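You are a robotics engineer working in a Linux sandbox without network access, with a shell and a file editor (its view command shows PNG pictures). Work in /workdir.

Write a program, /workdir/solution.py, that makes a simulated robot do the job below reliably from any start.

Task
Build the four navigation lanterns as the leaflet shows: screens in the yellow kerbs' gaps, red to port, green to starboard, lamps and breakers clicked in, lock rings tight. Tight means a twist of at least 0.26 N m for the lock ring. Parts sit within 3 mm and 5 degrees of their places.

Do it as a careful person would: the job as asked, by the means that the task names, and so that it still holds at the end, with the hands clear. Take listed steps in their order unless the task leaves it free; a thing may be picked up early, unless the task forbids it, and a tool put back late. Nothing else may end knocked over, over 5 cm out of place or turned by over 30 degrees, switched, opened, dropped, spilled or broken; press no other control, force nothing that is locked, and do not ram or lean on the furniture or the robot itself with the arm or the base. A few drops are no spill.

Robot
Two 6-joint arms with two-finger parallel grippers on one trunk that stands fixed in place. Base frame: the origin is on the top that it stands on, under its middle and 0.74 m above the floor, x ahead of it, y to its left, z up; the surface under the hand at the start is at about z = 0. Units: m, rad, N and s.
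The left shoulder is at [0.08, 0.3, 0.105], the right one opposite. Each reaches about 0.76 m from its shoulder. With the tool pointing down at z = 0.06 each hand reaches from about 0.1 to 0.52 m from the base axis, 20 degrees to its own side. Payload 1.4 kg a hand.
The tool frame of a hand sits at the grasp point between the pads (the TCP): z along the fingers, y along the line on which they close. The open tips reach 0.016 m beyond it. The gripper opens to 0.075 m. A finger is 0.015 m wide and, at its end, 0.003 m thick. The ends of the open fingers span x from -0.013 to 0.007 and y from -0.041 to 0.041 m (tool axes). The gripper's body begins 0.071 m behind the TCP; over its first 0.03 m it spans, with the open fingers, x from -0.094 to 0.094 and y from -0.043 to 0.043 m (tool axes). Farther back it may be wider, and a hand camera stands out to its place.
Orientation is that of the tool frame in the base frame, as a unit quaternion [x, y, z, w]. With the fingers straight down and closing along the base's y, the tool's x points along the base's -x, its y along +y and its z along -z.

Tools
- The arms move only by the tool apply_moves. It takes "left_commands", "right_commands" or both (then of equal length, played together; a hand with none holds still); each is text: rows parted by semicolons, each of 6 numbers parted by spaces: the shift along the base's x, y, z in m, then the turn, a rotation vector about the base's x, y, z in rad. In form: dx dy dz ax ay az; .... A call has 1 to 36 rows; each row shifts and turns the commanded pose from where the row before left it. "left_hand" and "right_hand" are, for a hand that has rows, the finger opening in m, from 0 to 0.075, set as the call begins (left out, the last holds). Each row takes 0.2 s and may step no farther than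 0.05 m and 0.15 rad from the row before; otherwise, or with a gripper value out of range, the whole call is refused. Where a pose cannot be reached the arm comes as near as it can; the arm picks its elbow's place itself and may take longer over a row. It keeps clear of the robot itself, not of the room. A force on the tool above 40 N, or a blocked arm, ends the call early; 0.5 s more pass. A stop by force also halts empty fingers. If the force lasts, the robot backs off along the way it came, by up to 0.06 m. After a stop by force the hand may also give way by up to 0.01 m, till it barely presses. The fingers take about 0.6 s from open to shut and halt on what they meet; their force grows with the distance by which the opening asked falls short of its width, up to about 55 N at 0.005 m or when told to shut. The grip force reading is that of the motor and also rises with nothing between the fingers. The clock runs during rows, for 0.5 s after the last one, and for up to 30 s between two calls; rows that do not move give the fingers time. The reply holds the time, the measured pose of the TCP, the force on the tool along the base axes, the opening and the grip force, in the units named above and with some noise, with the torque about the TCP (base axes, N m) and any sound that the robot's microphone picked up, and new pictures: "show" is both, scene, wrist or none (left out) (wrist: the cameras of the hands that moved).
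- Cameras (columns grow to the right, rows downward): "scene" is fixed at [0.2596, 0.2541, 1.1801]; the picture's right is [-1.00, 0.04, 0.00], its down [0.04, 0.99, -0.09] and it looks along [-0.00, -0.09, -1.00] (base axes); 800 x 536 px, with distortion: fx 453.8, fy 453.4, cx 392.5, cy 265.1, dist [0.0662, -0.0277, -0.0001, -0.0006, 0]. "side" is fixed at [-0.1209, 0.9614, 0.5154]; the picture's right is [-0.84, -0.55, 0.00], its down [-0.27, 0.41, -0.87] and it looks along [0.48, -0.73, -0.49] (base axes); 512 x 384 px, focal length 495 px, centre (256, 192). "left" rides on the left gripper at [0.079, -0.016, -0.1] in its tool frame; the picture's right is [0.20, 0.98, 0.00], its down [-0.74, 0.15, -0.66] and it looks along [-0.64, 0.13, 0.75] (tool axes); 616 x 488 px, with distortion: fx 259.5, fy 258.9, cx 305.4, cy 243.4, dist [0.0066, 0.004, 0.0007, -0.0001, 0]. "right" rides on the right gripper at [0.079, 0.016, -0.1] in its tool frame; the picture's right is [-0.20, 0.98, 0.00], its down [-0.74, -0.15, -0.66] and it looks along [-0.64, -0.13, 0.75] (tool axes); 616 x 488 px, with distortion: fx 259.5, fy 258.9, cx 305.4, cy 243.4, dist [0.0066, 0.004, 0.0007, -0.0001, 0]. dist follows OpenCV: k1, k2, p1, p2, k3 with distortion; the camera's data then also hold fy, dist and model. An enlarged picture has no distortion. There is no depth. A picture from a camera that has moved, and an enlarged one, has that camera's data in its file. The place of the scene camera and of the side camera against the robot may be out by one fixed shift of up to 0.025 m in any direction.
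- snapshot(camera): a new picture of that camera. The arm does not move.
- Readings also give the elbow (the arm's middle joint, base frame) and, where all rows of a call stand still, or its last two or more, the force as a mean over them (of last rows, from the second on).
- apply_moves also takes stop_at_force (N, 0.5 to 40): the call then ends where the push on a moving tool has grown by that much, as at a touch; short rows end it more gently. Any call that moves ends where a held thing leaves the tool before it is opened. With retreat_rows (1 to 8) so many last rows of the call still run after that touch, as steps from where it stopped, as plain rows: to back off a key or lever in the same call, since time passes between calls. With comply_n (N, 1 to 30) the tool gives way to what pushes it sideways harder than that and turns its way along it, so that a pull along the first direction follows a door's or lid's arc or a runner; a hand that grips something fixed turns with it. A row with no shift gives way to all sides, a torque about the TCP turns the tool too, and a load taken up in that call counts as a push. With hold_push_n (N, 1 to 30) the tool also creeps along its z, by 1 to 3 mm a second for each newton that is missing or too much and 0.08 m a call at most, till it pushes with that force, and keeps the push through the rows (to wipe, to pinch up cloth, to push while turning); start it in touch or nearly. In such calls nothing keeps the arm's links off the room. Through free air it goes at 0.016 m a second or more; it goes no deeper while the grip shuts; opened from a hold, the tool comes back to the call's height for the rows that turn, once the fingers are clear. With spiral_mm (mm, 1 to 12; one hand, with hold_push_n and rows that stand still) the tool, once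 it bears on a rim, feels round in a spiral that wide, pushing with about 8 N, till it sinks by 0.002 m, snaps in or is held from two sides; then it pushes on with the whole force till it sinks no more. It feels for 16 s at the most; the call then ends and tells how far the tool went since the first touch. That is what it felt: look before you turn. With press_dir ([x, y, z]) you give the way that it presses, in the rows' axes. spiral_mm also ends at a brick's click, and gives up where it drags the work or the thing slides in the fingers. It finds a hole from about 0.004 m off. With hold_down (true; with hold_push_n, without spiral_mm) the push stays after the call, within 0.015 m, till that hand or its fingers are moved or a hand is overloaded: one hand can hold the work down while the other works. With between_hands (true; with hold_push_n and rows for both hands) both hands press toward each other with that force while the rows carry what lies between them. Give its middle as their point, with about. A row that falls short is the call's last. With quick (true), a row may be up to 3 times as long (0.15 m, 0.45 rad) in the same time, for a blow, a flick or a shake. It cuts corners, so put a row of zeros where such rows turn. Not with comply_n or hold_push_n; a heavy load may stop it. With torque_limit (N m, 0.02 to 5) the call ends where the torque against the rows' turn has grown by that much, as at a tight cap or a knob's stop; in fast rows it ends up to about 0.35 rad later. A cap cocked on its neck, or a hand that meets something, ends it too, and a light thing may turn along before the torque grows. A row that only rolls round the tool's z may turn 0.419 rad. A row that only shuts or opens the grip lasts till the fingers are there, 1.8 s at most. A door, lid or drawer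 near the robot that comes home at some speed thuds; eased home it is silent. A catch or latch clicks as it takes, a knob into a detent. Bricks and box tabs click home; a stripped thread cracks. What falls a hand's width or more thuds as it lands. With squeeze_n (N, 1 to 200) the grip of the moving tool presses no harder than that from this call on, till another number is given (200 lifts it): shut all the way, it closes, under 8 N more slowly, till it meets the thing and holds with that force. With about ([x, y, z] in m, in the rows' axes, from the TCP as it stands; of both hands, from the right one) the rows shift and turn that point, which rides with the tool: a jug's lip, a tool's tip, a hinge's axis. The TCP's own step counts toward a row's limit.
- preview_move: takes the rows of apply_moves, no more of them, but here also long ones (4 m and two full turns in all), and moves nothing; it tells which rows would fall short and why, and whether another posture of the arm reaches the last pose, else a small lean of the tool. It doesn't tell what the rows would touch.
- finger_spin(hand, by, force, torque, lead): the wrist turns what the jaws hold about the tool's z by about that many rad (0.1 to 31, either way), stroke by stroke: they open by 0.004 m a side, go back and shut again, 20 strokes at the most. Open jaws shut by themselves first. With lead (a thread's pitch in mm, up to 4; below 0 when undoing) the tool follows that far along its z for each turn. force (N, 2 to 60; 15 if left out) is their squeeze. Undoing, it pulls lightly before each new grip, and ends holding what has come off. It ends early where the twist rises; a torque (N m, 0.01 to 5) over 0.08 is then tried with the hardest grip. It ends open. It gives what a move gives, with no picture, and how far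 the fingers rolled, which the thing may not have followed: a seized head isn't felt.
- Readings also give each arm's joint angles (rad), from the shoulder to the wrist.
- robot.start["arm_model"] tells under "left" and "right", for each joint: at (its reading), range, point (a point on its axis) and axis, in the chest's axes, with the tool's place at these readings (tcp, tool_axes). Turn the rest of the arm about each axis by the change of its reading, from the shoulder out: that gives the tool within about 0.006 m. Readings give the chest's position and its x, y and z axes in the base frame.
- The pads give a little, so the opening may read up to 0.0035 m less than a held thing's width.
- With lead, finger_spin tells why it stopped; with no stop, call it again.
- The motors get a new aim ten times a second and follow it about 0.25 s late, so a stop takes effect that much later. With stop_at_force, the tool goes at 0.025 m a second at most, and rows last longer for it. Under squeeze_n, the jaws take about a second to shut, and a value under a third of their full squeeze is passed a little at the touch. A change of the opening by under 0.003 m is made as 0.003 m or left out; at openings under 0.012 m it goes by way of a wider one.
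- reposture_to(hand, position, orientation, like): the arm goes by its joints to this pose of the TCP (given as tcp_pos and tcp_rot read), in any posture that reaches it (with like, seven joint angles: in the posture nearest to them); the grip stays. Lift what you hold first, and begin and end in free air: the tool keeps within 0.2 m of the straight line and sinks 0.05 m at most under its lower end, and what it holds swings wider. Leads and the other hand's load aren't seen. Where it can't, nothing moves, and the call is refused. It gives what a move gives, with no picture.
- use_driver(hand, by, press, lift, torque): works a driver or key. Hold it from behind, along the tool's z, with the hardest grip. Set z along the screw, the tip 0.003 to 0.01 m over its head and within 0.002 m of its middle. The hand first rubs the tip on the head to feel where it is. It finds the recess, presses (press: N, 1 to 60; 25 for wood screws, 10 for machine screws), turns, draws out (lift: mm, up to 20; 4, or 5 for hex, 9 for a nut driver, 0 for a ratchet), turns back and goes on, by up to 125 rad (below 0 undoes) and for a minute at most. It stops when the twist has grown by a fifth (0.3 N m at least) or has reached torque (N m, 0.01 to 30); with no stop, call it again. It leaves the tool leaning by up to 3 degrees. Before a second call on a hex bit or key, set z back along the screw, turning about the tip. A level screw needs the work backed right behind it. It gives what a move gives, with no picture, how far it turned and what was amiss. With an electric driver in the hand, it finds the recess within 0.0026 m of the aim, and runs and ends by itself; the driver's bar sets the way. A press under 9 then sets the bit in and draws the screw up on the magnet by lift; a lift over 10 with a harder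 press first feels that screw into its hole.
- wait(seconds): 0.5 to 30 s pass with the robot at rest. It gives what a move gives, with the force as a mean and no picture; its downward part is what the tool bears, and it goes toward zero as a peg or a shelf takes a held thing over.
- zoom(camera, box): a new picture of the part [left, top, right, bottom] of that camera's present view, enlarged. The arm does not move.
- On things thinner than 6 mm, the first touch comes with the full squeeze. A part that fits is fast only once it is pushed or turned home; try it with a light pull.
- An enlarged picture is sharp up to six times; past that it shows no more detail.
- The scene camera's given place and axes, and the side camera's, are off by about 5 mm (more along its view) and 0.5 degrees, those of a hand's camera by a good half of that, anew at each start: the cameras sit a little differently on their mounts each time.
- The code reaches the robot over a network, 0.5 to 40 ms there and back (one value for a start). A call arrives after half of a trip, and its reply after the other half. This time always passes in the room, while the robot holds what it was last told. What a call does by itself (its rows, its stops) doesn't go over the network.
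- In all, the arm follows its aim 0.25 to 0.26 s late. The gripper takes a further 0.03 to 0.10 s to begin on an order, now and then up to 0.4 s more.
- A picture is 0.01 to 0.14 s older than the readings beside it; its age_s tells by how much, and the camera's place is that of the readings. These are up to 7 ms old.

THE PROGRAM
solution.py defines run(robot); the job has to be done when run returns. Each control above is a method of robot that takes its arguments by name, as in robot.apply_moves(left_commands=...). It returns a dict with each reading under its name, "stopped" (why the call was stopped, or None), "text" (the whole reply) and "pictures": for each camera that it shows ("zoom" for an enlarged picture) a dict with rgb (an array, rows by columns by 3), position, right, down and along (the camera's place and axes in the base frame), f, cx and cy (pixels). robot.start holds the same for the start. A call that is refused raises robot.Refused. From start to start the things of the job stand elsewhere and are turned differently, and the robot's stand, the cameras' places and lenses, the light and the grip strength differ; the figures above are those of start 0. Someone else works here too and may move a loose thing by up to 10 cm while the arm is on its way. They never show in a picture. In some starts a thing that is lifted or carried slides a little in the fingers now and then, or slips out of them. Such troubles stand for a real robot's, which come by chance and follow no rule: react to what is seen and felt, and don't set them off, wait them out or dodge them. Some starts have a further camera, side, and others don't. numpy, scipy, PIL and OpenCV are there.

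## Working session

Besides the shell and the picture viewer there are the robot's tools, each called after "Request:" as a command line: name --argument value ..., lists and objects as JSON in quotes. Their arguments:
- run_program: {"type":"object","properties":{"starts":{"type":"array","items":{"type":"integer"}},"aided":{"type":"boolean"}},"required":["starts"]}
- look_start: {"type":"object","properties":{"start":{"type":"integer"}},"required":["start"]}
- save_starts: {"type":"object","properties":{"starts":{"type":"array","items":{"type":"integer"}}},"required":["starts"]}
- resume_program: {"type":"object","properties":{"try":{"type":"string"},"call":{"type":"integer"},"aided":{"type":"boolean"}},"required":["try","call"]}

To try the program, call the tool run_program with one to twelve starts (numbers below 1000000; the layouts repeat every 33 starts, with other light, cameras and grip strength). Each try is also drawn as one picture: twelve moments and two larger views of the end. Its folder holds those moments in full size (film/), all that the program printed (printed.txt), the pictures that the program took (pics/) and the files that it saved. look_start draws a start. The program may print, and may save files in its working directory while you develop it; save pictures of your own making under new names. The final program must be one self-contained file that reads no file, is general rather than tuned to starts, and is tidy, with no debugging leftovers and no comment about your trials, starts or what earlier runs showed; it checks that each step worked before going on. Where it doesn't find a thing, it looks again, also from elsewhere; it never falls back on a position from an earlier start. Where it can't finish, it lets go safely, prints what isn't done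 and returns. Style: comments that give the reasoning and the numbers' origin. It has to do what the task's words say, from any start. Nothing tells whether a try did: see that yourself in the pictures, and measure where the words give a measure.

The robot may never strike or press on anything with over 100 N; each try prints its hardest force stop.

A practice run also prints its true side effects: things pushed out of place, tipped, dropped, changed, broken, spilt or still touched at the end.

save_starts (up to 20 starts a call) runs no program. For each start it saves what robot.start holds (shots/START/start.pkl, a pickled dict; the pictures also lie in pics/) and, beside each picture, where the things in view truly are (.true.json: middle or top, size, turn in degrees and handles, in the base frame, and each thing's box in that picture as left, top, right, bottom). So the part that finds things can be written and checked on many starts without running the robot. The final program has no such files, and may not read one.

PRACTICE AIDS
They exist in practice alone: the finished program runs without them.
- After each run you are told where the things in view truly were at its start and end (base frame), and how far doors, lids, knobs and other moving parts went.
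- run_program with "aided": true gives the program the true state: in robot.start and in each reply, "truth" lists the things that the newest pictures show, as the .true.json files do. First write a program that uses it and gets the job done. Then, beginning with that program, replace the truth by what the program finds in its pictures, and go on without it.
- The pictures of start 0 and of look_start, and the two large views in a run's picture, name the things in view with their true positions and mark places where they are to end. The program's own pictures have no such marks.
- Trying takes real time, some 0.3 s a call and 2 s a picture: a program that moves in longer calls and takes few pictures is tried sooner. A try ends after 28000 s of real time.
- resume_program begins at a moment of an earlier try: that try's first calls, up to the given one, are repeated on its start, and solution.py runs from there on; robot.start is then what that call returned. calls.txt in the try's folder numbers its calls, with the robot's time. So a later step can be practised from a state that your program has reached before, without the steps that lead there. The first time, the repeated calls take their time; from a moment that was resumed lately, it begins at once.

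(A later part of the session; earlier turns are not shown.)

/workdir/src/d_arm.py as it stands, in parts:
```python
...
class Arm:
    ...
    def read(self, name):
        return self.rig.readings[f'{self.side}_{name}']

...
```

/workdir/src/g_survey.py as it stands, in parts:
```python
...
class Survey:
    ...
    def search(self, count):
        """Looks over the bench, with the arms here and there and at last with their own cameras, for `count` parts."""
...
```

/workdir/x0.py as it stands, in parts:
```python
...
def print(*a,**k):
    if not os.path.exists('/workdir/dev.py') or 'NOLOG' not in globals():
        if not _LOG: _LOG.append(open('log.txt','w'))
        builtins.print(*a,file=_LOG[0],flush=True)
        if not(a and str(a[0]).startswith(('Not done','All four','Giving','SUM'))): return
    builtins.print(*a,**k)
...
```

```bash
cd /workdir && cat src/g_survey.py; cat x0.py; cat build.py ed.py
```

```text
# -------------------------------------------------------------------------------------------------- the survey

# Each sort of part: its kind, its colour and how many there are.
SORTS = [(LAMPS, 'white', 4), (SCREENS[0], 'black', 2), (SCREENS[1], 'blue', 1), (SCREENS[2], 'grey', 1),
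         (LENSES, 'red', 1), (LENSES, 'clear', 2), (LENSES, 'green', 1), (RINGS, 'black', 4),
         (BREAKERS, 'purple', 2), (BREAKERS, 'red', 1), (BREAKERS, 'orange', 1)]


def colour_maps(view, bench):
    """Which pixels show which colour; `bench` marks those that mostly show the bare bench.

    Colours are log ratios to the bench's colour round about, which cancels exposure and colour cast. The bench is
    beige, so white, grey and black things are all bluer than it (by 0.1 to 0.2), while its shadows are yellower.
    The other limits lie midway between the measured colours of the parts, the wooden holders and the bench.
    """
    red, green, blue = np.moveaxis(np.log(view.smooth(0.8) + 8), -1, 0)
    tones = np.stack([(red + green + blue) / 3, red - green, blue - (red + green) / 2], axis=-1)
    few, bench = tones[::8, ::8], bench[::8, ::8]
    usual = np.median(few[bench], axis=0)
    bare = (bench & (np.abs(few - usual) < [0.3, 0.08, 0.15]).all(axis=-1)).astype(np.float32)[..., None]
    blurred = lambda values: np.atleast_3d(cv2.GaussianBlur(values, (0, 0), len(few) / 25))
    tones -= cv2.resize(usual + blurred((few - usual) * bare) / (blurred(bare) + 0.01), tuple(view.size))
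    light, red, blue = np.moveaxis(tones, -1, 0)
    plain = (np.abs(red + 0.05) < 0.17) & (blue < 0.4)
    neutral = plain & (blue > 0.06)
    dark = neutral & (light < -0.25) | plain & (light < -0.7) & (blue > 0.03 + 0.15 * (light + 0.7))
    yellow = (blue < -0.22) & (red < -0.45 * blue) & (light > -0.6)
    white = neutral | yellow | (light > 0.15) & (red < 0.08)
    maps = {'black': dark, 'grey': (neutral | dark) & (light < 0.3), 'clear': neutral & (light > -0.3),
            'white': cv2.morphologyEx(white.view(np.uint8), cv2.MORPH_CLOSE, np.ones((3, 3))) > 0,
            'blue': (blue > 0.35) & (red < -0.1) & (red > -blue), 'green': (red < -0.3) & (blue < -0.7 * red),
            'red': (red > 0.45) & (blue > -0.8 * red), 'purple': (red > 0.1) & (blue > 0.15),
            'orange': (red > 0.2) & (blue < -0.42) & (blue < -1.3 * red)}
    maps['any'] = np.any(list(maps.values()), axis=0)
    return {**maps, 'yellow': yellow, 'wooden': (red > 0.09) & (blue < -0.14) & (light > -0.7),
            'facing up': plain & (blue > 0.11), 'light': light}


def silhouette(view, solids, T, corner, size):
    """The pixels that some solids fill in a window of the picture."""
    mask = np.zeros(size[::-1], np.uint8)
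    for solid in solids:
        pieces = solid.pieces()
        for piece in view.project(carry(T, pieces.reshape(-1, 3))).reshape(len(pieces), -1, 2):
            cv2.fillConvexPoly(mask, cv2.convexHull(np.round((piece - corner) * 8).astype(np.int32)), 1, shift=3)
    return mask


def match_blob(view, maps, kind, colour, box, level):
    """Lays a resting part over a blob of its colour. Gives the pixels gained, the share that is filled, the pose."""
    centre = np.round(box[:2] + box[2:] / 2).astype(int)
    spot = view.on_level(centre, level + 0.012)
    scale = view.scale_at(spot)
    half = int(scale * (np.linalg.norm(kind.shape.hull - kind.shape.middle, axis=1).max() + 6 * MM))
    size = (np.maximum(box[2:] + 0.01 * scale - half, 0.016 * scale) + 2 * half).astype(int)
    corner = centre - size // 2
    window = lambda picture: cv2.warpAffine(picture.view(np.uint8), np.c_[np.eye(2), -corner], tuple(size),
                                            flags=cv2.INTER_NEAREST).astype(np.float32)
    shown = window(1 - view.covered)
    found, yellow = window(maps[colour]) * shown, window(maps['yellow']) * shown
    overlap = lambda picture, mask: cv2.matchTemplate(picture, mask.astype(np.float32), cv2.TM_CCORR)
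    band = np.ones((2 * int(2 * MM * scale) + 1,) * 2, np.uint8)
    best = 0.0, 0.0, None
    for rank, rest in enumerate(kind.stands + kind.rests):
        for spin in SPINS[:1] if kind.round and abs(rest[2, 2]) > 0.9 else SPINS:
            T = shift(*spot[:2], level) @ spin @ rest
            middle = carry(T, kind.shape.middle)
            frame = view.project(middle) - half, (2 * half + 1,) * 2
            inside = silhouette(view, kind.shape.solids, T, *frame)
            filled, seen = overlap(found, 1.5 * inside - 0.5 * cv2.dilate(inside, band)), overlap(shown, inside)
            if kind is LAMPS:  # the yellow diodes, a fifth of the body's face, tell the body from the cap
                body = silhouette(view, LAMP.solids[1:2], T, *frame)
                filled *= np.clip(overlap(yellow, 2.0 * body - inside) / (0.2 * body.sum()), 0.1, 1)
            # Of two like readings the usual rest wins, and one that is in sight.
            gain = (filled - 0.7 * (seen - filled) - 0.1 * (inside.sum() - seen)) * (0.9 if rank else 1)
            _, top, _, at = cv2.minMaxLoc(gain)
            if top > best[0]:
                best = (top, filled[at[::-1]] / inside.sum() * (0.85 if rank else 1),
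                        shift(*view.on_level(corner + at + half, middle[2]) - middle) @ T)
    return best


def blobs_in(mask):
    """Numbers the connected patches of a mask, less its specks and cracks; also gives their boxes and areas."""
    mask = cv2.morphologyEx(mask.view(np.uint8), cv2.MORPH_OPEN, np.ones((2, 2)))
    return cv2.connectedComponentsWithStats(cv2.morphologyEx(mask, cv2.MORPH_CLOSE, np.ones((5, 5))))[1:3]


def overlapping(part, other):
    """Whether one part's middle lies in or next to the other: then both are readings of one thing."""
    return any(prism_round(a.shape, a.pose).distance(b.middle()) < 6 * MM for a, b in ((part, other), (other, part)))


def those_apart(parts):
    kept = []
    for part in parts:
        if not any(overlapping(part, other) for other in kept):
            kept.append(part)
    return kept


def parts_in(view, maps, level=0.0):
    """The parts that rest on a level in the uncovered places of a view."""
    found = []
    for kind, colour, _ in SORTS:
        least = max(0.1 * np.prod(np.sort(np.ptp(kind.shape.hull, axis=0))[:2]), 6e-5)
        for stats in blobs_in(maps[colour] & (view.covered == 0))[1][1:]:
            scale = view.scale_at(view.on_level(stats[:2] + stats[2:4] / 2))
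            if stats[4] < least * scale ** 2 or stats[2:4].max() > 0.16 * scale:
                continue
            gain, score, pose = match_blob(view, maps, kind, colour, stats[:4], level)
            if score > 0.4:
                part = Part(kind, colour, pose, score)
                part.pixels = silhouette(view, part.shape.solids, pose, 0, view.size).view(bool).nonzero()
                # Black and grey screens are much alike in shape, but their lit faces differ clearly.
                lit = np.percentile(np.r_[maps['light'][part.pixels][maps['facing up'][part.pixels]], -1], 75)
                if kind not in SCREENS or colour == 'blue' or (lit > -0.35) == (colour == 'grey'):
                    found.append((gain, part))
    found = those_apart(part for _, part in sorted(found, key=lambda one: -one[0]))
    # Pieces of a bigger thing, such as a roll of tape, can look like parts. Parts fill 0.8 of their blob or more.
    blobs, stats = blobs_in(maps['any'] & (view.covered == 0))
    outlines = np.zeros_like(view.covered)
    for part in found:  # with their hollows, where the shaded bench takes on their colour
        cv2.fillConvexPoly(outlines, cv2.convexHull(np.int32(part.pixels[::-1]).T.copy()), 1)
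    filled = np.bincount(blobs[outlines > 0], minlength=len(stats))
    for part in found:
        share = (filled / stats[:, 4])[np.bincount(blobs[part.pixels], minlength=2)[1:].argmax() + 1]
        part.score *= min(share / 0.8, 1) ** 2
    return [part for part in found if part.score > 0.42]


def has_gone(view, maps, part):
    """Whether a view shows the place of a part, but not its colour there."""
    inside = silhouette(view, part.shape.solids, part.pose, 0, view.size).view(bool)
    shown = inside & (view.covered == 0)
    return shown.sum() > max(0.4 * inside.sum(), 12) and maps[part.colour][shown].mean() < 0.3


# The leaflet is an A3 card that leans back on a stand behind the bar.
LEAFLET, LEAFLET_LEAN = Block(2, 420, 0, 310), 28 * DEG


def find_leaflet(view, pale, bar):
    """The pose at which the leaflet covers most of the pale pixels, and its lower part few others.

    Its upper part may be behind the wall.
    """
    pale = cv2.morphologyEx(pale.view(np.uint8), cv2.MORPH_CLOSE, np.ones((9, 9))).view(bool)
    merits = ((LEAFLET, np.where(pale, 1, -0.5) * (view.covered == 0)),
              (Block(2, 420, 0, 80), -1.0 * (~pale & (view.covered == 0))))

    def pose(x):
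        return bar @ shift(x[0], x[1]) @ turn(2, 3 * x[2]) @ turn(1, LEAFLET_LEAN)

    def covers(x):
        return sum(merit[silhouette(view, [piece], pose(x), 0, view.size) > 0].sum() for piece, merit in merits)

    x = np.array(max(itertools.product(np.arange(0.06, 0.3, 0.04), np.arange(-0.12, 0.13, 0.04), [0]), key=covers))
    for stride in np.array([20, 20, 10, 10, 10, 5, 5, 5, 2, 2, 2]) * MM:
        x = max(x + stride * np.array(list(itertools.product((0, -1, 1), repeat=3))), key=covers)
    return pose(x)


def widened(mask, by):
    """A mask of the bench's grid grown by a distance."""
    return cv2.distanceTransform((~mask).view(np.uint8), cv2.DIST_L2, 3) * CELL <= by


class Survey:
    """The overview: finds the bar, the leaflet, the parts and whatever else stands on the bench."""

    SURE = 0.55  # the score of a part that is in full view; those of half hidden ones and of other things are lower
    HOLDER_HEIGHT, OTHER_HEIGHT = 18 * MM, 55 * MM  # of the wooden holders; and more than any part's

    def __init__(self, rig, bench, arms):
        self.rig, self.bench, self.arms = rig, bench, arms
        self.correction = np.eye(4)
        self.whole = self.leaflet = self.cells = self.seen = self.wooden = self.strange = None

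    def picture(self, box=None):
        view = self.rig.picture('scene', box)
        view.pose = self.correction @ view.pose
        return view

    def find_bar(self):
        """Finds the bar and the leaflet. The bar's size in the picture tells how high over the bench the camera is."""
        whole = self.whole = self.picture()
        fits = [fit_bar_from_above(whole, rough) for rough in rough_bars(whole)]
        fits.sort(key=lambda fit: -fit.support * fit.count)
        # A fit that is one lantern off is almost as good in the whole view, but not in an enlarged one.
        fit = max((fit_bar_from_above(self.picture(zoom_box(whole, carry(fit.pose, BOARD_CORNERS), 6)), fit.pose)
                   for fit in fits[:2]), key=lambda fit: fit.support)
        if DEBUG: print('bar', s6(six_of(fit.pose)), round(fit.support, 2))
        lower = shift(z=-fit.pose[2, 3])
        self.correction, self.bench.bar, whole.pose = (lower @ T for T in (self.correction, fit.pose, whole.pose))
        self.leaflet = None
        self.cover_known(whole)
        near_side = self.area_in(whole, (IN_USE[0], BOARD[1], *IN_USE[2:])) & (whole.covered == 0)
        self.leaflet = find_leaflet(whole, colour_maps(whole, near_side)['clear'], self.bench.bar)
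        self.cells = level_grid(self.bench.bar, *IN_USE, CELL)
        self.seen, self.wooden, self.strange = np.zeros((3, *self.cells.shape[:2]), bool)
        self.bench.fixtures = [Prism(self.bench.bar @ shift(WALL_X + 0.5), 0.5, 1.5, 0, -1, 2),
                               *(Prism(self.bench.bar @ shift(y=side * (SIDE_Y + 0.5)), 1.5, 0.5, 0, -1, 2) for side in (-1, 1)),
                               Prism(self.leaflet @ shift(0.1), 0.104, LEAFLET.y + 5 * MM, 0, -0.01, LEAFLET.top + 0.01)]
        self.bench.clutter = [Clutter(self.bench.bar, ~self.seen, self.OTHER_HEIGHT)]
        return fit.support

    def cover_known(self, view):
        """Covers the robot, the bar with all that is built on it, and the leaflet."""
        for arm in self.arms:
            if arm.side != view.camera:
                arm.cover_body(view, arm.joints())
        for points, radius in (([(0, 0, 0.02)], 0.07), (MAST, 0.04), ([(-0.14, 0, 0.65)], 0.09)):
            view.cover_balls(carry(trunk_of(self.arms[0]), points), radius)  # the mast's foot, the mast and the head on it
        view.cover_balls(carry(self.bench.bar, BOARD_CORNERS), 3 * MM)
        view.cover_balls(carry(self.bench.bar @ shift(TABS_X), TABS.hull()), 3 * MM)
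        for station in range(4):
            view.cover(carry(self.bench.on_bar(station), BAR.lantern.hull))
        self.bench.cover_built(view)
        if self.leaflet is not None:
            view.cover_balls(carry(self.leaflet, LEAFLET.hull()), 6 * MM)

    def area_in(self, view, limits):
        """The pixels that show a rectangle of the bench, given in the bar's frame."""
        pixels = np.stack(np.meshgrid(*(np.arange(1.5, length, 4) for length in view.size)), axis=-1)
        x, y, _ = np.moveaxis(carry(inv(self.bench.bar), view.on_level(pixels)), -1, 0)
        inside = (x > limits[0]) & (x < limits[1]) & (y > limits[2]) & (y < limits[3])
        return cv2.resize(inside.view(np.uint8), tuple(view.size), interpolation=cv2.INTER_NEAREST).view(bool)

    def open_bench(self, view):
        """Covers all but the open bench; gives the cells that the view then shows."""
        self.cover_known(view)
        view.covered[~self.area_in(view, IN_USE)] = 1
        return view.shows(view.project(self.cells))

    def sharp_scene(self, wanted):
        """The scene camera's view of some cells, pieced together from enlarged pictures at 1.2 pixels a mm."""
        whole = self.picture()
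        power = int(np.clip(np.ceil(1200 / whole.scale_at(self.bench.bar[:3, 3])), 2, 4))
        view, shown = whole.enlarged(power), self.open_bench(whole)
        wanted = widened(wanted & ~widened(~shown, 0.01), 0.04) & shown
        sharp = np.zeros(view.covered.shape, bool)
        for tile in np.unique((whole.project(self.cells[wanted]) / whole.size * power).astype(int), axis=0):
            size = whole.size / power * 1.04
            corner = np.clip((tile + 0.5) * whole.size / power - size / 2, 0, whole.size - size)
            sharp |= view.paste(self.picture(np.r_[corner, corner + size]))
        view.covered[~sharp] = 1
        return view

    def take_in(self, view):
        """Brings the parts and the clutter up to date with a view; gives the cells that it shows."""
        shown, bench = self.open_bench(view), self.bench
        if shown.sum() < 100:
            return np.zeros_like(shown)
        maps = colour_maps(view, view.covered == 0)
        loose, known = parts_in(view, maps), bench.loose()
        if view.camera == 'scene':
            known = [part for part in known if not has_gone(view, maps, part)]
        else:  # beyond 0.25 m a hand's slanting view is the less sure, and only adds to what is known
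            for part in loose:
                if np.linalg.norm(part.middle() - view.pose[:3, 3]) > 0.25:
                    part.score = min(part.score, self.SURE + 0.01)
        loose += known
        loose = those_apart(sorted(loose, key=lambda part: -part.score))
        bench.parts = [part for part in bench.parts if part.built]
        for kind, colour, count in SORTS:
            count -= sum((part.kind, part.colour) == (kind, colour) for part in bench.parts)
            bench.parts += [part for part in loose if (part.kind, part.colour) == (kind, colour)][:count]
        if DEBUG: survey_note(self, view, maps)
        low = np.clip(view.project(self.cells + 0.012 * UP).round(), 0, view.size - 1).astype(int)[..., ::-1]
        low = tuple(np.moveaxis(low, -1, 0))
        in_view = shown & (view.covered[low] == 0)
        self.seen |= in_view
        self.wooden[in_view] = (maps['wooden'] & ~maps['red'])[low][in_view]
        for part in bench.loose():
            view.cover_balls(carry(part.pose, part.shape.hull), 6 * MM)
        self.strange[in_view] = (maps['any'] & (view.covered == 0))[low][in_view]
        solid = lambda marked: cv2.morphologyEx(cv2.morphologyEx(marked.view(np.uint8), cv2.MORPH_CLOSE, np.ones((2, 2))),
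                                                cv2.MORPH_OPEN, np.ones((3, 3))).view(bool)
        bench.clutter = [Clutter(bench.bar, solid(self.wooden), self.HOLDER_HEIGHT),
                         Clutter(bench.bar, solid(self.strange), self.OTHER_HEIGHT)]
        bench.unseen = Clutter(bench.bar, ~self.seen, self.OTHER_HEIGHT)
        return shown

    def sure_parts(self):
        return (sum(part.score > self.SURE or part.built for part in self.bench.parts)
                + sum(arm.held is not None for arm in self.arms))

    def stand_aside(self, arm, worth):
        """Takes an arm to the posture in which it hides the least of some cells' worth from the scene camera."""
        pixels = self.whole.project(self.cells)

        def hidden(q):
            self.whole.covered[:] = 0
            arm.cover_body(self.whole, q)
            return worth[~self.whole.shows(pixels)].sum()

        postures = np.array([arm.turned_out(angle, posture) for angle in np.arange(-0.8, 2.5, 0.4)
                             for posture in (FOLDED, UNFOLDED)])
        for q in sorted(postures[self.bench.has_room(arm, postures)], key=hidden)[:4]:
            if self.bench.try_swing(arm, q):
                return

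    def search(self, count):
        """Looks over the bench, with the arms here and there and at last with their own cameras, for `count` parts."""
        worth = np.ones(self.seen.shape)
        for _ in range(5):
            for arm in self.arms:
                self.stand_aside(arm, worth)
            shown = self.take_in(self.sharp_scene(worth > 0))
            worth *= np.where(shown, 0.1, 1) * widened(~shown, 0.035)  # a part at the edge may have been cut off
            if self.sure_parts() >= count:
                return
        for arm in self.arms:
            self.bench.try_swing(arm.other, arm.other.parked)
            q = inverse(shift(0.19, 0, 0.13) @ DOWN)
            for q[0] in np.arange(-2.4, 2.5, 0.6):
                if self.sure_parts() < count and self.bench.has_room(arm, q) and self.bench.try_swing(arm, q):
                    self.look_with(arm)

    def look_with(self, arm):
        view = arm.look()
        arm.cover_hand(view)
        far = np.linalg.norm(view.on_level(view.pixels()) - view.pose[:3, 3], axis=-1) > 0.45
        view.covered[far] = 1  # farther off than this, a breaker is under ten pixels wide
        self.take_in(view)

    def check(self):
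        """Searches again if a part that should be in view is not: someone may have moved it."""
        view = self.picture()
        self.open_bench(view)
        maps = colour_maps(view, view.covered == 0)
        gone = [part for part in self.bench.loose() if has_gone(view, maps, part)]
        if DEBUG and gone: print('gone:', *[(str(p), p.middle()) for p in gone])
        if gone:
            self.search(self.sure_parts())
import pickle, time, os
np.set_printoptions(precision=1,suppress=True,linewidth=190,floatmode='fixed')
def s6(s): return np.r_[s[:3]/MM,s[3:]/DEG]
DEBUG=True
SHOWN=[0];JOB=[];CALLS=[0]
def note(tag,view,shape,fit,expected,hidden=None,keep=True,frame=None,more=''):
    SHOWN[0]+=1
    m=shift(*shape.middle) if hasattr(shape,'middle') else inv(expected)@view.tool
    if frame is None: d=step_between(expected@m,fit.pose@m)
    else: d=six_of(inv(frame)@fit.pose@inv(expected)@frame)
    print('  ',tag,f'#{SHOWN[0]} c{CALLS[0]}',round(fit.support,2),fit.count,s6(d),more)
    if keep:
        im=(255*(view.rgb[:,:,::-1]/255.)**.7).astype(np.uint8)
        for p in outline_in(view,shape,fit.pose,hidden)[1]: cv2.circle(im,tuple(np.round(p).astype(int)),1,(0,255,0),-1)
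        cv2.imwrite(f'fit{SHOWN[0]:03d}_{tag}.jpg',im)
    if tag in('hold','seated','locate'):
        pickle.dump(dict(pose=view.pose,tool=view.tool,opening=view.opening,focal=view.focal,centre=view.centre,dist=view.dist,fit=fit.pose,expected=expected,call=CALLS[0],
            shape=[k for k,v in globals().items() if v is shape][0],jpg=cv2.imencode('.jpg',view.rgb,[cv2.IMWRITE_JPEG_QUALITY,95])[1]),open(f'fit{SHOWN[0]:03d}.pkl','wb'))
def heard(reply):
    CALLS[0]+=1
    for l in reply['text'].split('\n'):
        if l.startswith(('heard','stopped')) or 'reach' in l: print(f'   !! c{CALLS[0]}',l[:200])
def route_note(part,R):
    print('  ',part,f'{part.score:.2f}',part.middle()/MM,[('LR'[t.arm],round(180-lean_of(t.takes)/DEG),round(180-lean_of(t.end.tools[t.arm,(t.start.costs+t.end.costs)[t.arm].argmin()])/DEG),round(t.grip.width/MM),float(round(t.grip.doubt,1)),float(round(t.cost,1)),*map(int,t.end.pose[:2,3]/MM)) for t in R])
def survey_note(S,view,maps):
    SHOWN[0]+=1;P=S.bench.loose()
    print('   survey',f'#{SHOWN[0]} c{CALLS[0]}',view.camera,S.sure_parts(),len(S.bench.parts),[f'{p} {p.score:.2f}' for p in P if p.score<.68])
    im=view.rgb[:,:,::-1].copy();im[view.covered>0]//=2
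    for p in P:
        for a in outline_in(view,p.shape,p.pose)[1]: cv2.circle(im,tuple(np.round(a).astype(int)),1,(0,255,0),-1)
        cv2.putText(im,f'{p.colour[:3]} {p.kind.name[:4]} {p.score:.2f}',tuple(np.round(view.project(p.middle())).astype(int)-40),0,len(im)/2300,(0,255,255),2)
    k=min(1,1400/im.shape[1]);cv2.imwrite(f'fit{SHOWN[0]:03d}_survey.jpg',cv2.resize(im,None,fx=k,fy=k,interpolation=cv2.INTER_AREA))
def dump(job,name='state.pkl'):
    b=job.bench;S=job.survey
    pickle.dump(dict(bar=b.bar,parts=[(p.kind.name,p.colour,p.pose,p.score,p.built) for p in b.parts],leaflet=S.leaflet,seen=S.seen,wooden=S.wooden,strange=S.strange,correction=S.correction,
        arms=[(a.errors,a.mount,a.given_mount) for a in job.arms]),open(name,'wb'))
import builtins
_LOG=[]
def print(*a,**k):
    if not os.path.exists('/workdir/dev.py') or 'NOLOG' not in globals():
        if not _LOG: _LOG.append(open('log.txt','w'))
        builtins.print(*a,file=_LOG[0],flush=True)
        if not(a and str(a[0]).startswith(('Not done','All four','Giving','SUM'))): return
    builtins.print(*a,**k)
OFFSET=[np.zeros(2)]
def test_offset(seat): return OFFSET[0]
import glob,sys
src=''.join(open(f).read() for f in sorted(glob.glob('/workdir/src/[a-y]_*.py')))
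for f in sys.argv[1:]: src+='\n\n'+open(f).read()
open('/workdir/solution.py','w').write(src)
compile(src,'solution.py','exec')
def sub(path, old, new):
    path='/workdir/src/'+path if '/' not in path and path[1]=='_' else path
    s=open(path).read(); assert s.count(old)==1,(path,old,s.count(old)); open(path,'w').write(s.replace(old,new))
def between(path, a, b, new):
    path='/workdir/src/'+path if '/' not in path and path[1]=='_' else path
    s=open(path).read(); i=s.index(a); j=s.index(b,i) if b else len(s); open(path,'w').write(s[:i]+new+s[j:])
```

```bash
cd /workdir && ls runs | tail -16; grep -n -B3 -A12 "press" runs/018_start24/log.txt | cut -c1-170 | head -90; grep -n "def click" -A32 src_016/i_job.py
```

```text
015_start0
016_start24
016_start25
016_start26
016_start27
016_start28
016_start29
016_start30
016_start31
016_start32
016_start38
016_start45
016_start49
017_start24
018_start24
018_start25
112-   hold #42 c164 0.88 41 [-0.8  0.2  1.2 -0.3  0.7 -0.4] 
113-   in seat [ 1.6 -0.0 -2.1  0.4  0.4  0.3]
114-   seated #43 c168 0.9 71 [-1.1  0.1  1.5 -0.2  1.2 -4.4] [0.9, 0.87]
115:   press 12 [-1.2 -0.4 -0.9 -0.2  0.5 -0.2] [2.2, 2.8, 11.5]
116-   !! c173 heard: snap
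117:   press 16 [-2.1 -0.1 -2.5  0.0  0.7 -0.0] [3.6, 2.0, 15.7]
118-== masthead lamp t=337 cpu=25
119-   white lamp 0.72 [155.5 101.3   8.8] [('R', 40, 50, 18, 0.0, 15.3, 324, -110)]
120-   locate #44 c178 0.9 143 [-1.1 -4.4 -0.7 -0.6 -0.2 -1.8] 
121-   at grip [ 0.7  1.1  1.3  0.2  0.1 -0.1]
122-   gripped 16.8 of 18.0 26.3
123-   hold #45 c185 0.92 103 [-0.0 -0.1 -1.2  0.1 -0.2  0.7] 
124-TRY masthead lamp [0.0 0.0] -0.0
125-   sight #46 c187 0.84 489 [ 0.1 -2.5  0.9  0.3 -0.0  0.0] 
126-   over [ 0.0 -0.4 -0.2 -0.0  0.1 -0.1]
127-   down 8.2 [0.1 0.4 9.3 0.1 0.1 0.1]
128-   down -3.0 [ 0.3 -0.4  0.5 -0.2 -0.3  0.0]
129-RESULT [0.0 0.0 0.0 0.0 0.0 0.0]
--
232-   hold #75 c313 0.94 97 [-0.1  0.0  0.3 -0.1  0.3 -0.7] 
233-   in seat [-0.4 -1.1  1.2 -1.1  0.2 -0.0]
234-   seated #76 c317 0.89 117 [ 0.7 -0.9  2.5  0.1 -2.7 -0.0] [0.89, 0.9]
235:   press 12 [ 1.0 -5.4 -0.9 -1.3 -1.9 -0.5] [-0.6, 0.3, 7.4]
236:   press 16 [ -5.1 -12.8 -22.0  -4.1   2.2  -0.6] [-0.6, -0.9, 0.8]
237-masthead lamp: the part does not click in
238-== masthead narrow screen t=635 cpu=36
239-   blue narrow screen 0.87 [87.3 96.3 18.0] [('L', 25, 25, 31, 0.0, 11.0, 324, -110)]
240-   locate #77 c335 0.98 114 [ 0.8 -0.1 -0.6  0.1 -0.2 -3.5] 
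241-   at grip [-0.1 -0.5 -0.2  0.1 -0.1 -0.3]
242-   gripped 30.2 of 31.1 13.9
243-   hold #78 c342 0.95 96 [ 0.0 -1.0 -0.1  0.2  0.4  0.6] 
244-TRY masthead narrow screen [0.0 0.0] -0.0
245-   sight #79 c344 0.92 440 [-0.0 -0.1 -0.1 -0.1  0.0 -0.1] 
246-   over [ 0.2 -0.3  0.1  0.0  0.2  0.0]
247-   down 0.4 [ 0.6 -0.4 -0.0  0.1  0.3  0.0]
248-   down -3.0 [ 1.1 -0.2 -0.4  0.0  0.2  0.0]
175:    def click(self, seat):
176-        """Presses a lamp or a breaker home with the shut fingers' tips, harder and harder until it snaps."""
177-        arm, part, T = seat.arm, seat.part, seat.tool.copy()
178-        T[:3, 3] = 0
179-        ends = carry(T, [(FINGER_FRONT, 0, FINGER[0, 0]), (FINGER[0, 1], 0, FINGER[0, 0])])
180-        touching = ends[ends[:, 2].argmin()] if np.ptp(ends[:, 2]) > MM else ends.mean(axis=0)
181-        T[:3, 3] = carry(self.bench.bar @ seat.on_bar, [0, 0, part.shape.height]) - touching
182-        if not 5 * MM < arm.height_over(T) < 0.04 or np.linalg.norm(arm.tool()[:2, 3] - T[:2, 3]) > 0.02:
183-            self.hands.travel(arm, T, 0.02)
184-            self.bench.sight_bar(arm)
185-        arm.set_fingers(4 * MM, 200)
186-        arm.settle(raised(T, 8 * MM), 0.8 * MM, tries=3)
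187-        arm.follow([raised(T, 5 * MM), raised(T, 2 * MM), T])
188-        force = 0
189-        for harder in range(12, 37, 4):  # they snap at 16 to 19 N; the robot stops by itself at 40 N
190-            if self.rig.snaps == seat.snaps:
191-                arm.press(T, np.linspace(force, harder, 5)[1:])
192-                force = harder
193-                if DEBUG: print('   press', force, s6(step_between(T, arm.tool())), arm.read('ft_force'))
194-        arm.press(T, np.linspace(force, 0, 5)[1:])
195-        arm.lift(0.02)
196-        if self.rig.snaps == seat.snaps:
197-            raise Trouble('the part does not click in')
198-        part.pose = raised(self.bench.bar @ seat.on_bar, -seat.sink)
199-
200-    def best_stroke(self, seat):
201-        """The arm, the grip and the first and last heading of the longest clockwise stroke round a ring."""
202-        grips, obstacles = RINGS.grips.pose[:5], self.bench.obstacles(seat.part)
203-        tools, options = (self.bench.bar @ seat.on_bar @ SPINS)[None] @ grips[:, None], []
204-        for arm in self.arms:
205-            low, high = (grip_costs(arm, tools, 0.07, rise, obstacles, True) for rise in (5 * MM, seat.rise))
206-            for half in (4, 3, 2, 1):  # in steps of 15 degrees
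207-                costs = np.max([high] + [np.roll(low, k, axis=1) for k in range(-half, half + 1)], axis=0) + 16 / half
```

```bash
cd /workdir && for d in runs/016_*; do echo $d $(grep -c "snap" $d/log.txt) $(grep -c "does not click" $d/log.txt); done; grep -h -B1 -A1 "press" runs/016_start1[0-9]/log.txt | cut -c1-150 | head -70
```

```text
runs/016_start24 6 3
runs/016_start25 6 1
runs/016_start26 8 0
runs/016_start27 6 0
runs/016_start28 7 0
runs/016_start29 7 0
runs/016_start30 8 0
runs/016_start31 4 0
runs/016_start32 4 6
runs/016_start38 8 0
runs/016_start45 7 0
runs/016_start49 6 0grep: runs/016_start1[0-9]/log.txt: No such file or directory
```

```bash
cd /workdir && cat > t32.py <<'E'
import sys,glob,re
for d in sorted(glob.glob(f'runs/{sys.argv[1]}_*')):
    L=open(d+'/log.txt').read().split('\n');name=route='';P=[]
    def flush():
        if P: print(d[-3:],name[:22].ljust(22),route,' | '.join(P))
        P.clear()
    for l in L:
        if l.startswith('=='): flush();name=l[3:].split(' t=')[0]
        m=re.search(r"\('([LR])', (\d+), (\d+), (\d+)[^()]*\)\]$",l)
        if m: route=f'{m[1]}{m[3]:>2}/{m[4]}'
        m=re.match(r'   press (\d+) \[\s*(\S+)\s+(\S+)\s+(\S+)',l)
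        if m: P.append(f'{m[1]}:{m[2]},{m[3]},{m[4]}')
        if 'snap' in l: P.append('S')
    flush()
E
python t32.py 016 | cut -c1-200; python t32.py 018 | cut -c1-200
```

```text
t24 port lamp              R 0/18 S | 12:-0.2,0.4,-2.0
t24 masthead lamp          R 0/18 12:-0.2,-1.1,-2.1 | 16:-0.6,-1.3,-2.8 | S | 20:-0.4,-1.0,-4.3
t24 stern lamp             R 0/18 12:-0.5,-0.2,-1.8 | 16:-0.3,-0.0,-2.5 | S | 20:-0.7,0.5,-3.7
t24 starboard lamp         R 0/18 12:0.4,-1.5,-1.7 | 16:0.2,-0.4,-2.4 | S | 20:0.4,-1.0,-3.3
t24 masthead breaker       R 8/20 12:-0.9,0.4,-0.8 | 16:0.1,0.1,-1.5 | S | 20:-0.2,0.8,-2.9
t24 stern breaker          R20/8 12:0.2,-1.4,0.4 | 16:0.0,-2.2,-0.1 | 20:-0.3,-2.6,-0.6 | 24:0.2,-1.9,-1.2 | 28:0.1,-2.0,-1.7 | 32:-0.8,-2.4,-2.7 | 36:-1.1,-3.0,-3.3
t24 starboard breaker      R33/8 12:-0.9,2.1,0.8 | 16:-1.1,1.6,0.3 | 20:-0.9,2.0,-0.2 | 24:-0.7,2.1,-0.7 | 28:-0.5,2.2,-1.1 | 32:-0.8,2.2,-1.9 | 36:-1.6,3.3,-2.7
t24 port breaker           R24/20 12:-2.9,-12.7,-19.3 | 16:-0.0,-14.5,-20.1 | 20:-8.9,-26.3,-38.4 | 24:-9.6,-26.5,-39.4 | 28:-10.6,-26.1,-40.3 | 32:-11.6,-26.2,-41.4 | 36:-12.2,-26.5,-42.5
t24 stern breaker          R24/20 12:0.5,0.2,0.7 | 16:0.1,-0.8,0.2 | 20:0.3,-0.9,-0.3 | 24:0.3,-0.5,-0.7 | 28:0.3,-0.0,-1.1 | S | 32:-0.6,-0.0,-3.3
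t25 port lamp              L 6/18 12:-2.8,0.9,-2.2 | S | 16:-2.2,1.8,-3.5
t25 masthead lamp          R 6/18 12:-2.1,-1.3,-1.0 | S | 16:-1.9,-1.3,-2.5
t25 stern lamp             R 6/18 12:-2.2,-1.5,-0.7 | S | 16:-1.9,-0.9,-1.6
t25 starboard lamp         R 6/18 12:-3.0,0.5,-1.1 | S | 16:-2.7,0.4,-2.0
t25 starboard breaker      R 0/8 12:-1.0,-0.9,-10.0 | 16:-4.8,-1.8,-14.6 | 20:-10.1,-1.1,-19.4 | 24:-14.2,-1.7,-23.7 | 28:-17.5,-2.2,-28.9 | 32:-21.3,-3.3,-32.2 | 36:-26.6,-3.4,-37.5
t25 stern breaker          R14/20 12:0.6,-1.2,-0.7 | S | 16:0.7,-0.5,-2.1
t25 port breaker           R14/20 12:1.3,-1.6,-1.4 | S | 16:-0.1,-1.2,-2.4
t26 masthead lamp          R 0/18 12:-0.0,-0.7,-1.8 | 16:0.1,-0.4,-2.3 | S | 20:0.2,-0.4,-3.7
t26 starboard lamp         R 0/18 12:0.3,0.4,-1.9 | 16:-0.0,0.2,-2.3 | S | 20:0.2,0.3,-3.4
t26 port lamp              R 0/18 12:0.6,-0.2,-1.9 | 16:0.4,-0.0,-2.6 | S | 20:0.3,0.5,-4.1
t26 stern lamp             R 0/18 12:0.2,0.4,-1.5 | S | 16:-0.1,0.8,-3.1
t26 port breaker           R 0/8 12:-0.2,-1.1,-1.7 | S | 16:-0.4,-0.8,-2.7
t26 masthead breaker       R 0/8 S
t26 stern breaker          R 0/8 12:0.3,-2.3,-1.2 | S | 16:-0.0,-1.7,-2.4
t26 starboard breaker      R 0/8 12:-0.3,0.9,-1.2 | S | 16:0.0,1.1,-2.2
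t27 port lamp              L 0/18 12:0.9,-0.3,-0.8 | 16:0.1,-0.9,-1.3 | S | 20:0.3,-0.7,-2.8
t27 masthead lamp          R 0/18 12:0.6,-0.1,-1.4 | 16:0.4,-0.3,-1.9 | S | 20:-0.5,0.3,-3.5
t27 stern lamp             R 0/18 12:0.7,0.2,-1.4 | 16:0.5,0.3,-1.8 | S | 20:0.5,0.9,-3.1
t27 masthead breaker       R 6/8 12:-0.5,-0.3,-1.2 | S | 16:-0.4,-0.5,-2.4
t27 stern breaker          R 0/8 12:-0.6,-1.1,-1.0 | S | 16:-0.8,-1.0,-1.9
t27 port breaker           R 6/8 12:0.5,-1.0,-2.0 | S | 16:-0.2,-1.3,-3.3
t28 stern lamp             R 0/18 12:-1.7,0.0,-1.2 | 16:-1.5,0.3,-1.7 | S | 20:-1.4,-0.1,-3.0
t28 starboard lamp         R 0/18 12:-0.7,0.3,-1.8 | 16:-0.9,-0.4,-2.3 | S | 20:-0.7,-0.2,-3.4
t28 port lamp              R 0/18 12:0.2,0.2,-2.2 | S | 16:-0.1,0.2,-3.3
t28 port breaker           R 0/8 12:-0.8,-1.6,-1.2 | S | 16:-0.9,-1.4,-2.4
t28 masthead breaker       R 0/20 12:-1.0,-1.0,-0.4 | S | 16:-1.4,-0.5,-1.7
t28 stern breaker          R 0/8 12:-0.7,-0.3,-0.9 | S | 16:-1.2,-1.0,-1.9
t28 starboard breaker      R 0/8 12:-0.9,0.2,-1.2 | S | 16:-0.9,0.7,-2.4
t29 port lamp              L 0/18 12:0.0,-0.0,-1.2 | S | 16:-0.7,-0.3,-2.5
t29 masthead lamp          L 0/18 12:0.6,0.5,-1.5 | 16:-0.0,0.2,-1.6 | S | 20:-0.3,-0.2,-2.7
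t29 stern lamp             R 6/18 12:-2.4,-0.8,-0.7 | S | 16:-2.2,-0.7,-2.0
t29 starboard lamp         R 0/18 12:-0.1,0.5,-0.9 | 16:-0.2,-0.3,-1.5 | S | 20:-0.0,0.5,-2.5
t29 port breaker           R24/8 12:-3.0,-7.8,-27.5 | 16:-3.6,-7.9,-28.7 | 20:-3.6,-8.1,-29.6 | 24:-5.7,-7.5,-30.6 | 28:-6.2,-9.0,-32.9 | 32:-5.9,-9.8,-34.8 | 36:-7.4,-10.2,-40.2
t29 masthead breaker       R 8/20 S | 12:-2.0,-0.3,-3.0
t29 stern breaker          R 0/8 12:-1.1,-3.1,-0.6 | S | 16:-1.1,-2.6,-1.6
t29 starboard breaker      R 0/8 12:-0.7,-0.3,-0.1 | S | 16:-0.4,-0.3,-1.2
t30 port lamp              R 0/18 12:0.6,0.0,-0.8 | S | 16:0.3,0.6,-2.0
t30 starboard lamp         R 0/18 12:-0.5,0.2,-0.4 | 16:-0.3,0.2,-0.7 | S | 20:0.1,0.8,-1.8
t30 masthead lamp          R 6/18 12:-2.4,-0.5,-0.7 | S | 16:-2.0,-1.1,-1.5
t30 stern lamp             R 0/18 12:1.0,1.1,-0.5 | 16:0.8,1.0,-0.8 | S | 20:0.7,0.9,-1.5
t30 port breaker           R 0/8 12:0.1,-0.6,-0.1 | S | 16:-0.2,-0.5,-1.3
t30 masthead breaker       R 0/8 12:-0.3,2.2,0.0 | 16:-0.3,2.0,-0.2 | S | 20:-0.3,2.2,-1.5
t30 stern breaker          R14/20 12:1.4,0.5,-0.2 | S | 16:1.0,1.6,-0.9
t30 starboard breaker      R 6/8 12:0.1,1.2,0.1 | S | 16:-0.1,1.7,-1.3
t31 port breaker           R 0/20 12:-0.4,-0.7,-1.2 | S | 16:-0.9,-0.2,-2.2
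t31 masthead breaker       R 0/20 12:-0.6,0.1,-0.7 | S | 16:-0.3,-0.4,-2.0
t31 stern breaker          R 0/20 12:-1.8,0.4,-0.6 | S | 16:-2.4,0.3,-1.5
t31 starboard breaker      R 0/20 12:-1.2,0.2,-0.3 | S | 16:-1.6,-0.1,-1.4
t32 port lamp              L 0/18 12:0.0,0.5,-1.4 | 16:0.1,0.5,-1.8 | S | 20:-0.0,0.3,-2.9
t32 masthead lamp          L 0/18 12:-0.1,0.5,-1.5 | 16:-0.4,0.4,-1.7 | S | 20:0.0,0.6,-2.6
t32 starboard lamp         L 0/18 12:-0.1,-1.1,-1.3 | S | 16:-0.1,-1.1,-2.1
t32 stern lamp             L 0/18 12:0.1,-0.3,-1.2 | 16:-0.1,-0.0,-1.4 | S | 20:-0.1,-0.0,-2.6
t32 starboard breaker      R 8/20 12:-1.9,-6.3,-19.3 | 16:-1.9,-5.9,-19.7 | 20:-2.8,-6.0,-20.9 | 24:-2.9,-6.5,-21.4 | 28:-2.9,-6.4,-22.2 | 32:-3.5,-7.5,-24.2 | 36:-4.2,-7.9,-26.6
t32 starboard breaker      L 0/8 12:-4.8,-8.4,-26.8 | 16:-4.7,-8.1,-27.1 | 20:-5.0,-8.3,-27.7 | 24:-5.6,-8.7,-28.4 | 28:-5.8,-8.6,-28.9 | 32:-6.2,-9.1,-29.8 | 36:-6.9,-10.5,-31.2
t32 starboard breaker      L14/20 12:-4.9,-7.8,-25.9 | 16:-5.4,-8.2,-26.9 | 20:-5.4,-9.6,-27.4 | 24:-5.2,-10.3,-27.9 | 28:-4.9,-10.0,-28.3 | 32:-5.6,-10.5,-29.1 | 36:-6.1,-11.7,-30.9
t32 starboard breaker      L14/20 12:-3.7,-7.7,-25.9 | 16:-4.3,-8.0,-27.2 | 20:-4.4,-8.4,-27.7 | 24:-4.7,-8.6,-28.1 | 28:-4.7,-8.4,-28.3 | 32:-5.1,-8.6,-29.3 | 36:-5.8,-9.9,-31.0
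t32 starboard breaker      L14/20 12:-3.8,-8.3,-25.8 | 16:-3.2,-9.5,-26.8 | 20:-3.6,-8.9,-27.1 | 24:-4.3,-9.1,-27.9 | 28:-4.7,-9.6,-28.6 | 32:-5.0,-9.8,-29.1 | 36:-5.4,-10.8,-31.1
t32 starboard breaker      L14/20 12:-4.1,-7.4,-26.2 | 16:-4.5,-7.8,-26.7 | 20:-4.9,-8.3,-27.6 | 24:-5.3,-8.2,-28.1 | 28:-5.7,-8.7,-28.9 | 32:-6.3,-8.7,-29.4 | 36:-6.6,-9.6,-31.0
t38 port lamp              R 6/18 12:-1.7,-1.9,-1.1 | S | 16:-2.0,-1.6,-1.8
t38 masthead lamp          R 0/18 12:0.4,-0.2,-0.9 | 16:0.3,-0.4,-1.2 | S | 20:0.2,0.4,-2.1
t38 starboard lamp         R 6/18 12:-0.6,0.1,-0.9 | S | 16:0.4,1.2,-2.0
t38 stern lamp             R 6/18 12:-1.6,0.4,-0.6 | S | 16:-1.8,0.5,-1.7
t38 port breaker           R 0/8 12:0.0,-2.3,-0.7 | S | 16:0.0,-2.3,-1.4
t38 masthead breaker       R 0/8 12:0.4,-1.1,-0.3 | S | 16:0.2,-1.0,-1.2
t38 stern breaker          R 0/8 12:0.9,-0.0,-0.7 | S | 16:1.1,0.2,-1.3
t38 starboard breaker      R 0/8 12:-0.3,0.3,-0.3 | S | 16:-0.6,0.3,-1.3
t45 port lamp              L 0/18 12:0.5,0.1,-0.7 | 16:0.4,0.3,-1.1 | S | 20:0.3,1.1,-2.1
t45 masthead lamp          L 0/18 12:-0.1,-0.1,-1.2 | 16:-0.3,-0.5,-1.6 | S | 20:0.1,0.3,-2.5
t45 stern lamp             L 0/18 12:0.2,-0.4,-1.2 | 16:0.6,0.2,-1.5 | S | 20:0.3,0.2,-2.5
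t45 starboard lamp         L 6/18 S | 12:-1.2,2.0,-2.1
t45 masthead breaker       L 8/8 12:-0.4,-0.1,-0.4 | 16:-0.2,-1.7,-1.4 | S | 20:-0.0,-0.6,-2.1
t45 stern breaker          R 8/20 12:-0.3,1.2,-1.1 | S | 16:-1.4,0.8,-3.0
t45 starboard breaker      R 0/8 12:0.3,1.3,-0.6 | S | 16:0.3,1.5,-1.8
t49 port lamp              R 6/18 12:-1.8,-0.3,-1.6 | S | 16:-1.7,-0.9,-2.9
t49 masthead lamp          R 6/18 12:-3.4,-1.2,-1.6 | S | 16:-3.5,-0.9,-2.6
t49 port breaker           R 0/8 12:-0.3,-1.2,-0.5 | S | 16:-0.5,-0.7,-1.7
t49 masthead breaker       R 0/8 12:-1.1,-1.6,-0.6 | S | 16:-1.0,-1.0,-1.5
t49 stern breaker          R 0/20 12:-1.8,0.7,-1.1 | S | 16:-1.7,0.0,-1.9
t49 starboard breaker      R 0/20 12:-3.7,1.0,-1.1 | S | 16:-3.8,0.9,-2.1
t24 port breaker           R 0/20 12:-1.2,-0.4,-0.9 | S | 16:-2.1,-0.1,-2.5
t24 masthead lamp          R50/18 12:1.0,-5.4,-0.9 | 16:-5.1,-12.8,-22.0
t25 port breaker           R 0/20 12:-4.4,-8.2,-23.2
t25 masthead lamp          L45/18 12:-2.4,-2.8,-0.7 | 16:-10.7,-7.9,-4.8 | 20:-12.4,-6.4,-6.3 | 24:-12.5,-6.0,-6.8 | 28:-13.3,-5.2,-7.3 | 32:-14.4,-4.3,-9.6
```

```bash
cd /workdir && grep -n -B22 -A4 "press 12 \[-4.4" runs/018_start25/log.txt | cut -c1-170; ls runs/018_start25 | head -20; grep -n "breaker" runs/018_start25/printed.txt | head
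```

```text
calls.txt
film
film.png
fit017_survey.jpg
fit018_survey.jpg
fit019.pkl
fit019_locate.jpg
fit020.pkl
fit020_hold.jpg
fit022.pkl
fit022_hold.jpg
fit023.pkl
fit023_hold.jpg
fit025.pkl
fit025_hold.jpg
fit026.pkl
fit026_hold.jpg
fit028.pkl
fit028_hold.jpg
fit029.pkl
```

```bash
cd /workdir && grep -n -B16 -A4 "press 12" runs/018_start25/log.txt | cut -c1-170 | head -24; cat t27.py
```

```text
83-   sight #39 c146 0.93 533 [-0.6  0.3  0.0  0.0 -0.1  0.1] 
84-   over [-0.1  0.1  0.4  0.1  0.1 -0.0]
85-   down 1.9 [ 1.4 -0.4  3.7 -0.0 -0.3 -0.4]
86-   down -3.0 [ 1.4 -0.0 -1.4 -0.0 -0.3 -0.4]
87-RESULT [1.6 0.7 0.0 0.0 0.0 0.0]
88-   hold #40 c153 0.87 46 [ 1.3  0.4 -1.5 -0.1  2.4  0.2] 
89-   in seat [ 0.9  0.5  0.0  0.0  2.1 -0.5]
90-   hold #41 c156 0.68 58 [-1.3 -0.1  1.4  0.5 -2.5  0.1] 
91-   sight #42 c158 0.95 537 [ 0.5 -0.4  0.3 -0.1 -0.1 -0.3] 
92-   over [-0.9 -0.5 -2.3 -0.0  0.1 -0.1]
93-   down 1.9 [ 1.3  1.0  5.1  0.3 -0.3 -0.1]
94-   feel 0 [ 1.1 -2.3 -4.7 -1.2  0.1 -0.3]
95-   down -3.0 [ 1.4 -1.1  0.6 -0.6 -0.2 -0.6]
96-   hold #43 c166 0.77 49 [ 1.2  0.2 -1.4 -0.1  2.5  0.2] 
97-   in seat [ 0.5 -4.0  1.9 -0.5  2.2 -0.5]
98-   seated #44 c170 0.49 71 [-0.5 -1.9  1.5  1.5  0.8 -2.1] [0.49, 0.44]
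99:   press 12 [ -4.4  -8.2 -23.2  -3.4   2.6  -0.4] [1.1, 1.9, 1.2]
100-port breaker: the part does not click in
101-== masthead lamp t=293 cpu=33
102-gone: ('white lamp', array([0.2, 0.0, 0.0]))
103-   survey #45 c194 scene 20 20 []
--
208-   down -3.0 [-1.8 -2.1  1.2 -1.0  0.7 -0.4]
209-RESULT [-1.7 -2.9  0.0  0.0  0.0  0.0]
from t26 import *
shapes=sys.argv[2].split(',');tag=sys.argv[1];step=int(sys.argv[3]);ims=[]
for k,(v,d) in enumerate(samples(sys.argv[4] if len(sys.argv)>4 else '016',tag,shapes)):
    if k%step: continue
    hidden=(lambda P:in_fingers(carry(inv(v.tool),P),v.opening,.7*MM)) if tag=='hold' else None
    im=crop(v,draw(v,d['S'],d['fit'],hidden,k=1),carry(d['fit'],d['S'].hull),300);cv2.putText(im,d['name'],(3,15),0,.5,(0,255,255),1);ims.append(im)
print(len(ims));montage(ims[:20],'tmp/m.jpg',5)
```

```bash
cd /workdir && python -c "
import cv2,numpy as np
a=[cv2.imread(f'runs/018_start25/{n}.jpg') for n in ('fit041_hold','fit043_hold','fit044_seated')]
cv2.imwrite('tmp/m.jpg',np.hstack([cv2.resize(i,(500,396)) for i in a]))"
```

```text
(no output)
```

View /workdir/tmp/m.jpg

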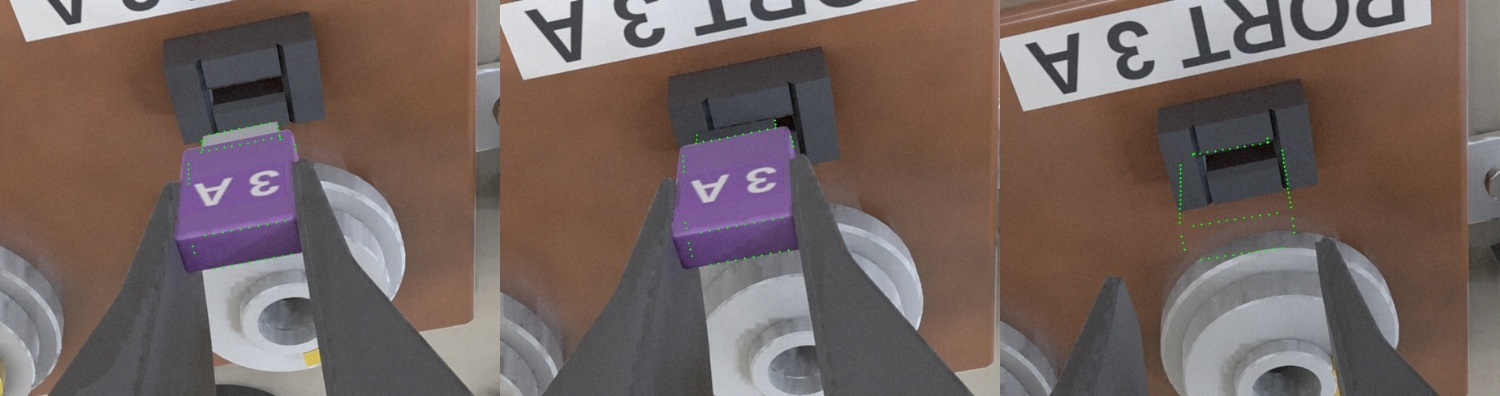

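```bash
cd /workdir && ls runs/018_start25/film runs/018_start25/pics | head -40; sed -n 160,175p runs/018_start25/calls.txt | cut -c1-260; tail -5 runs/018_start25/printed.txt | cut -c1-600
```

```text
runs/018_start25/film:
00_0s.png
01_45s.png
02_130s.png
03_198s.png
04_361s.png
05_562s.png
06_751s.png
07_879s.png
08_1091s.png
09_1348s.png
10_1676s.png
11_1795s.png

runs/018_start25/pics:
000_left.json
000_left.png
000_right.json
000_right.png
000_scene.json
000_scene.png
000_side.json
000_side.png
004_scene.json
004_scene.png
005_zoom.json
005_zoom.png
006_zoom.json
006_zoom.png
012_scene.json
012_scene.png
013_zoom.json
013_zoom.png
014_zoom.json
014_zoom.png
020_zoom.json
020_zoom.png
021_left.json
021_left.png
024_left.json
160 228.3 s apply_moves
161 228.3 s zoom
162 230.7 s apply_moves
163 230.7 s snapshot
164 232.8 s apply_moves
165 234.9 s apply_moves
166 237.1 s apply_moves
167 238.6 s apply_moves
168 239.7 s apply_moves
169 239.7 s zoom
170 241.1 s apply_moves
171 241.1 s zoom
172 243.4 s apply_moves
173 243.4 s snapshot
174 245.6 s apply_moves
175 247.7 s apply_moves
SUM cpu 101.483434875 1794.5
```

```bash
cd /workdir && python -c "
import cv2,numpy as np
a=cv2.imread('runs/018_start25/fit045_survey.jpg');print(a.shape);cv2.imwrite('tmp/m.jpg',cv2.convertScaleAbs(a[150:700,400:1100],alpha=1.5))"
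```

```text
(938, 1400, 3)
```

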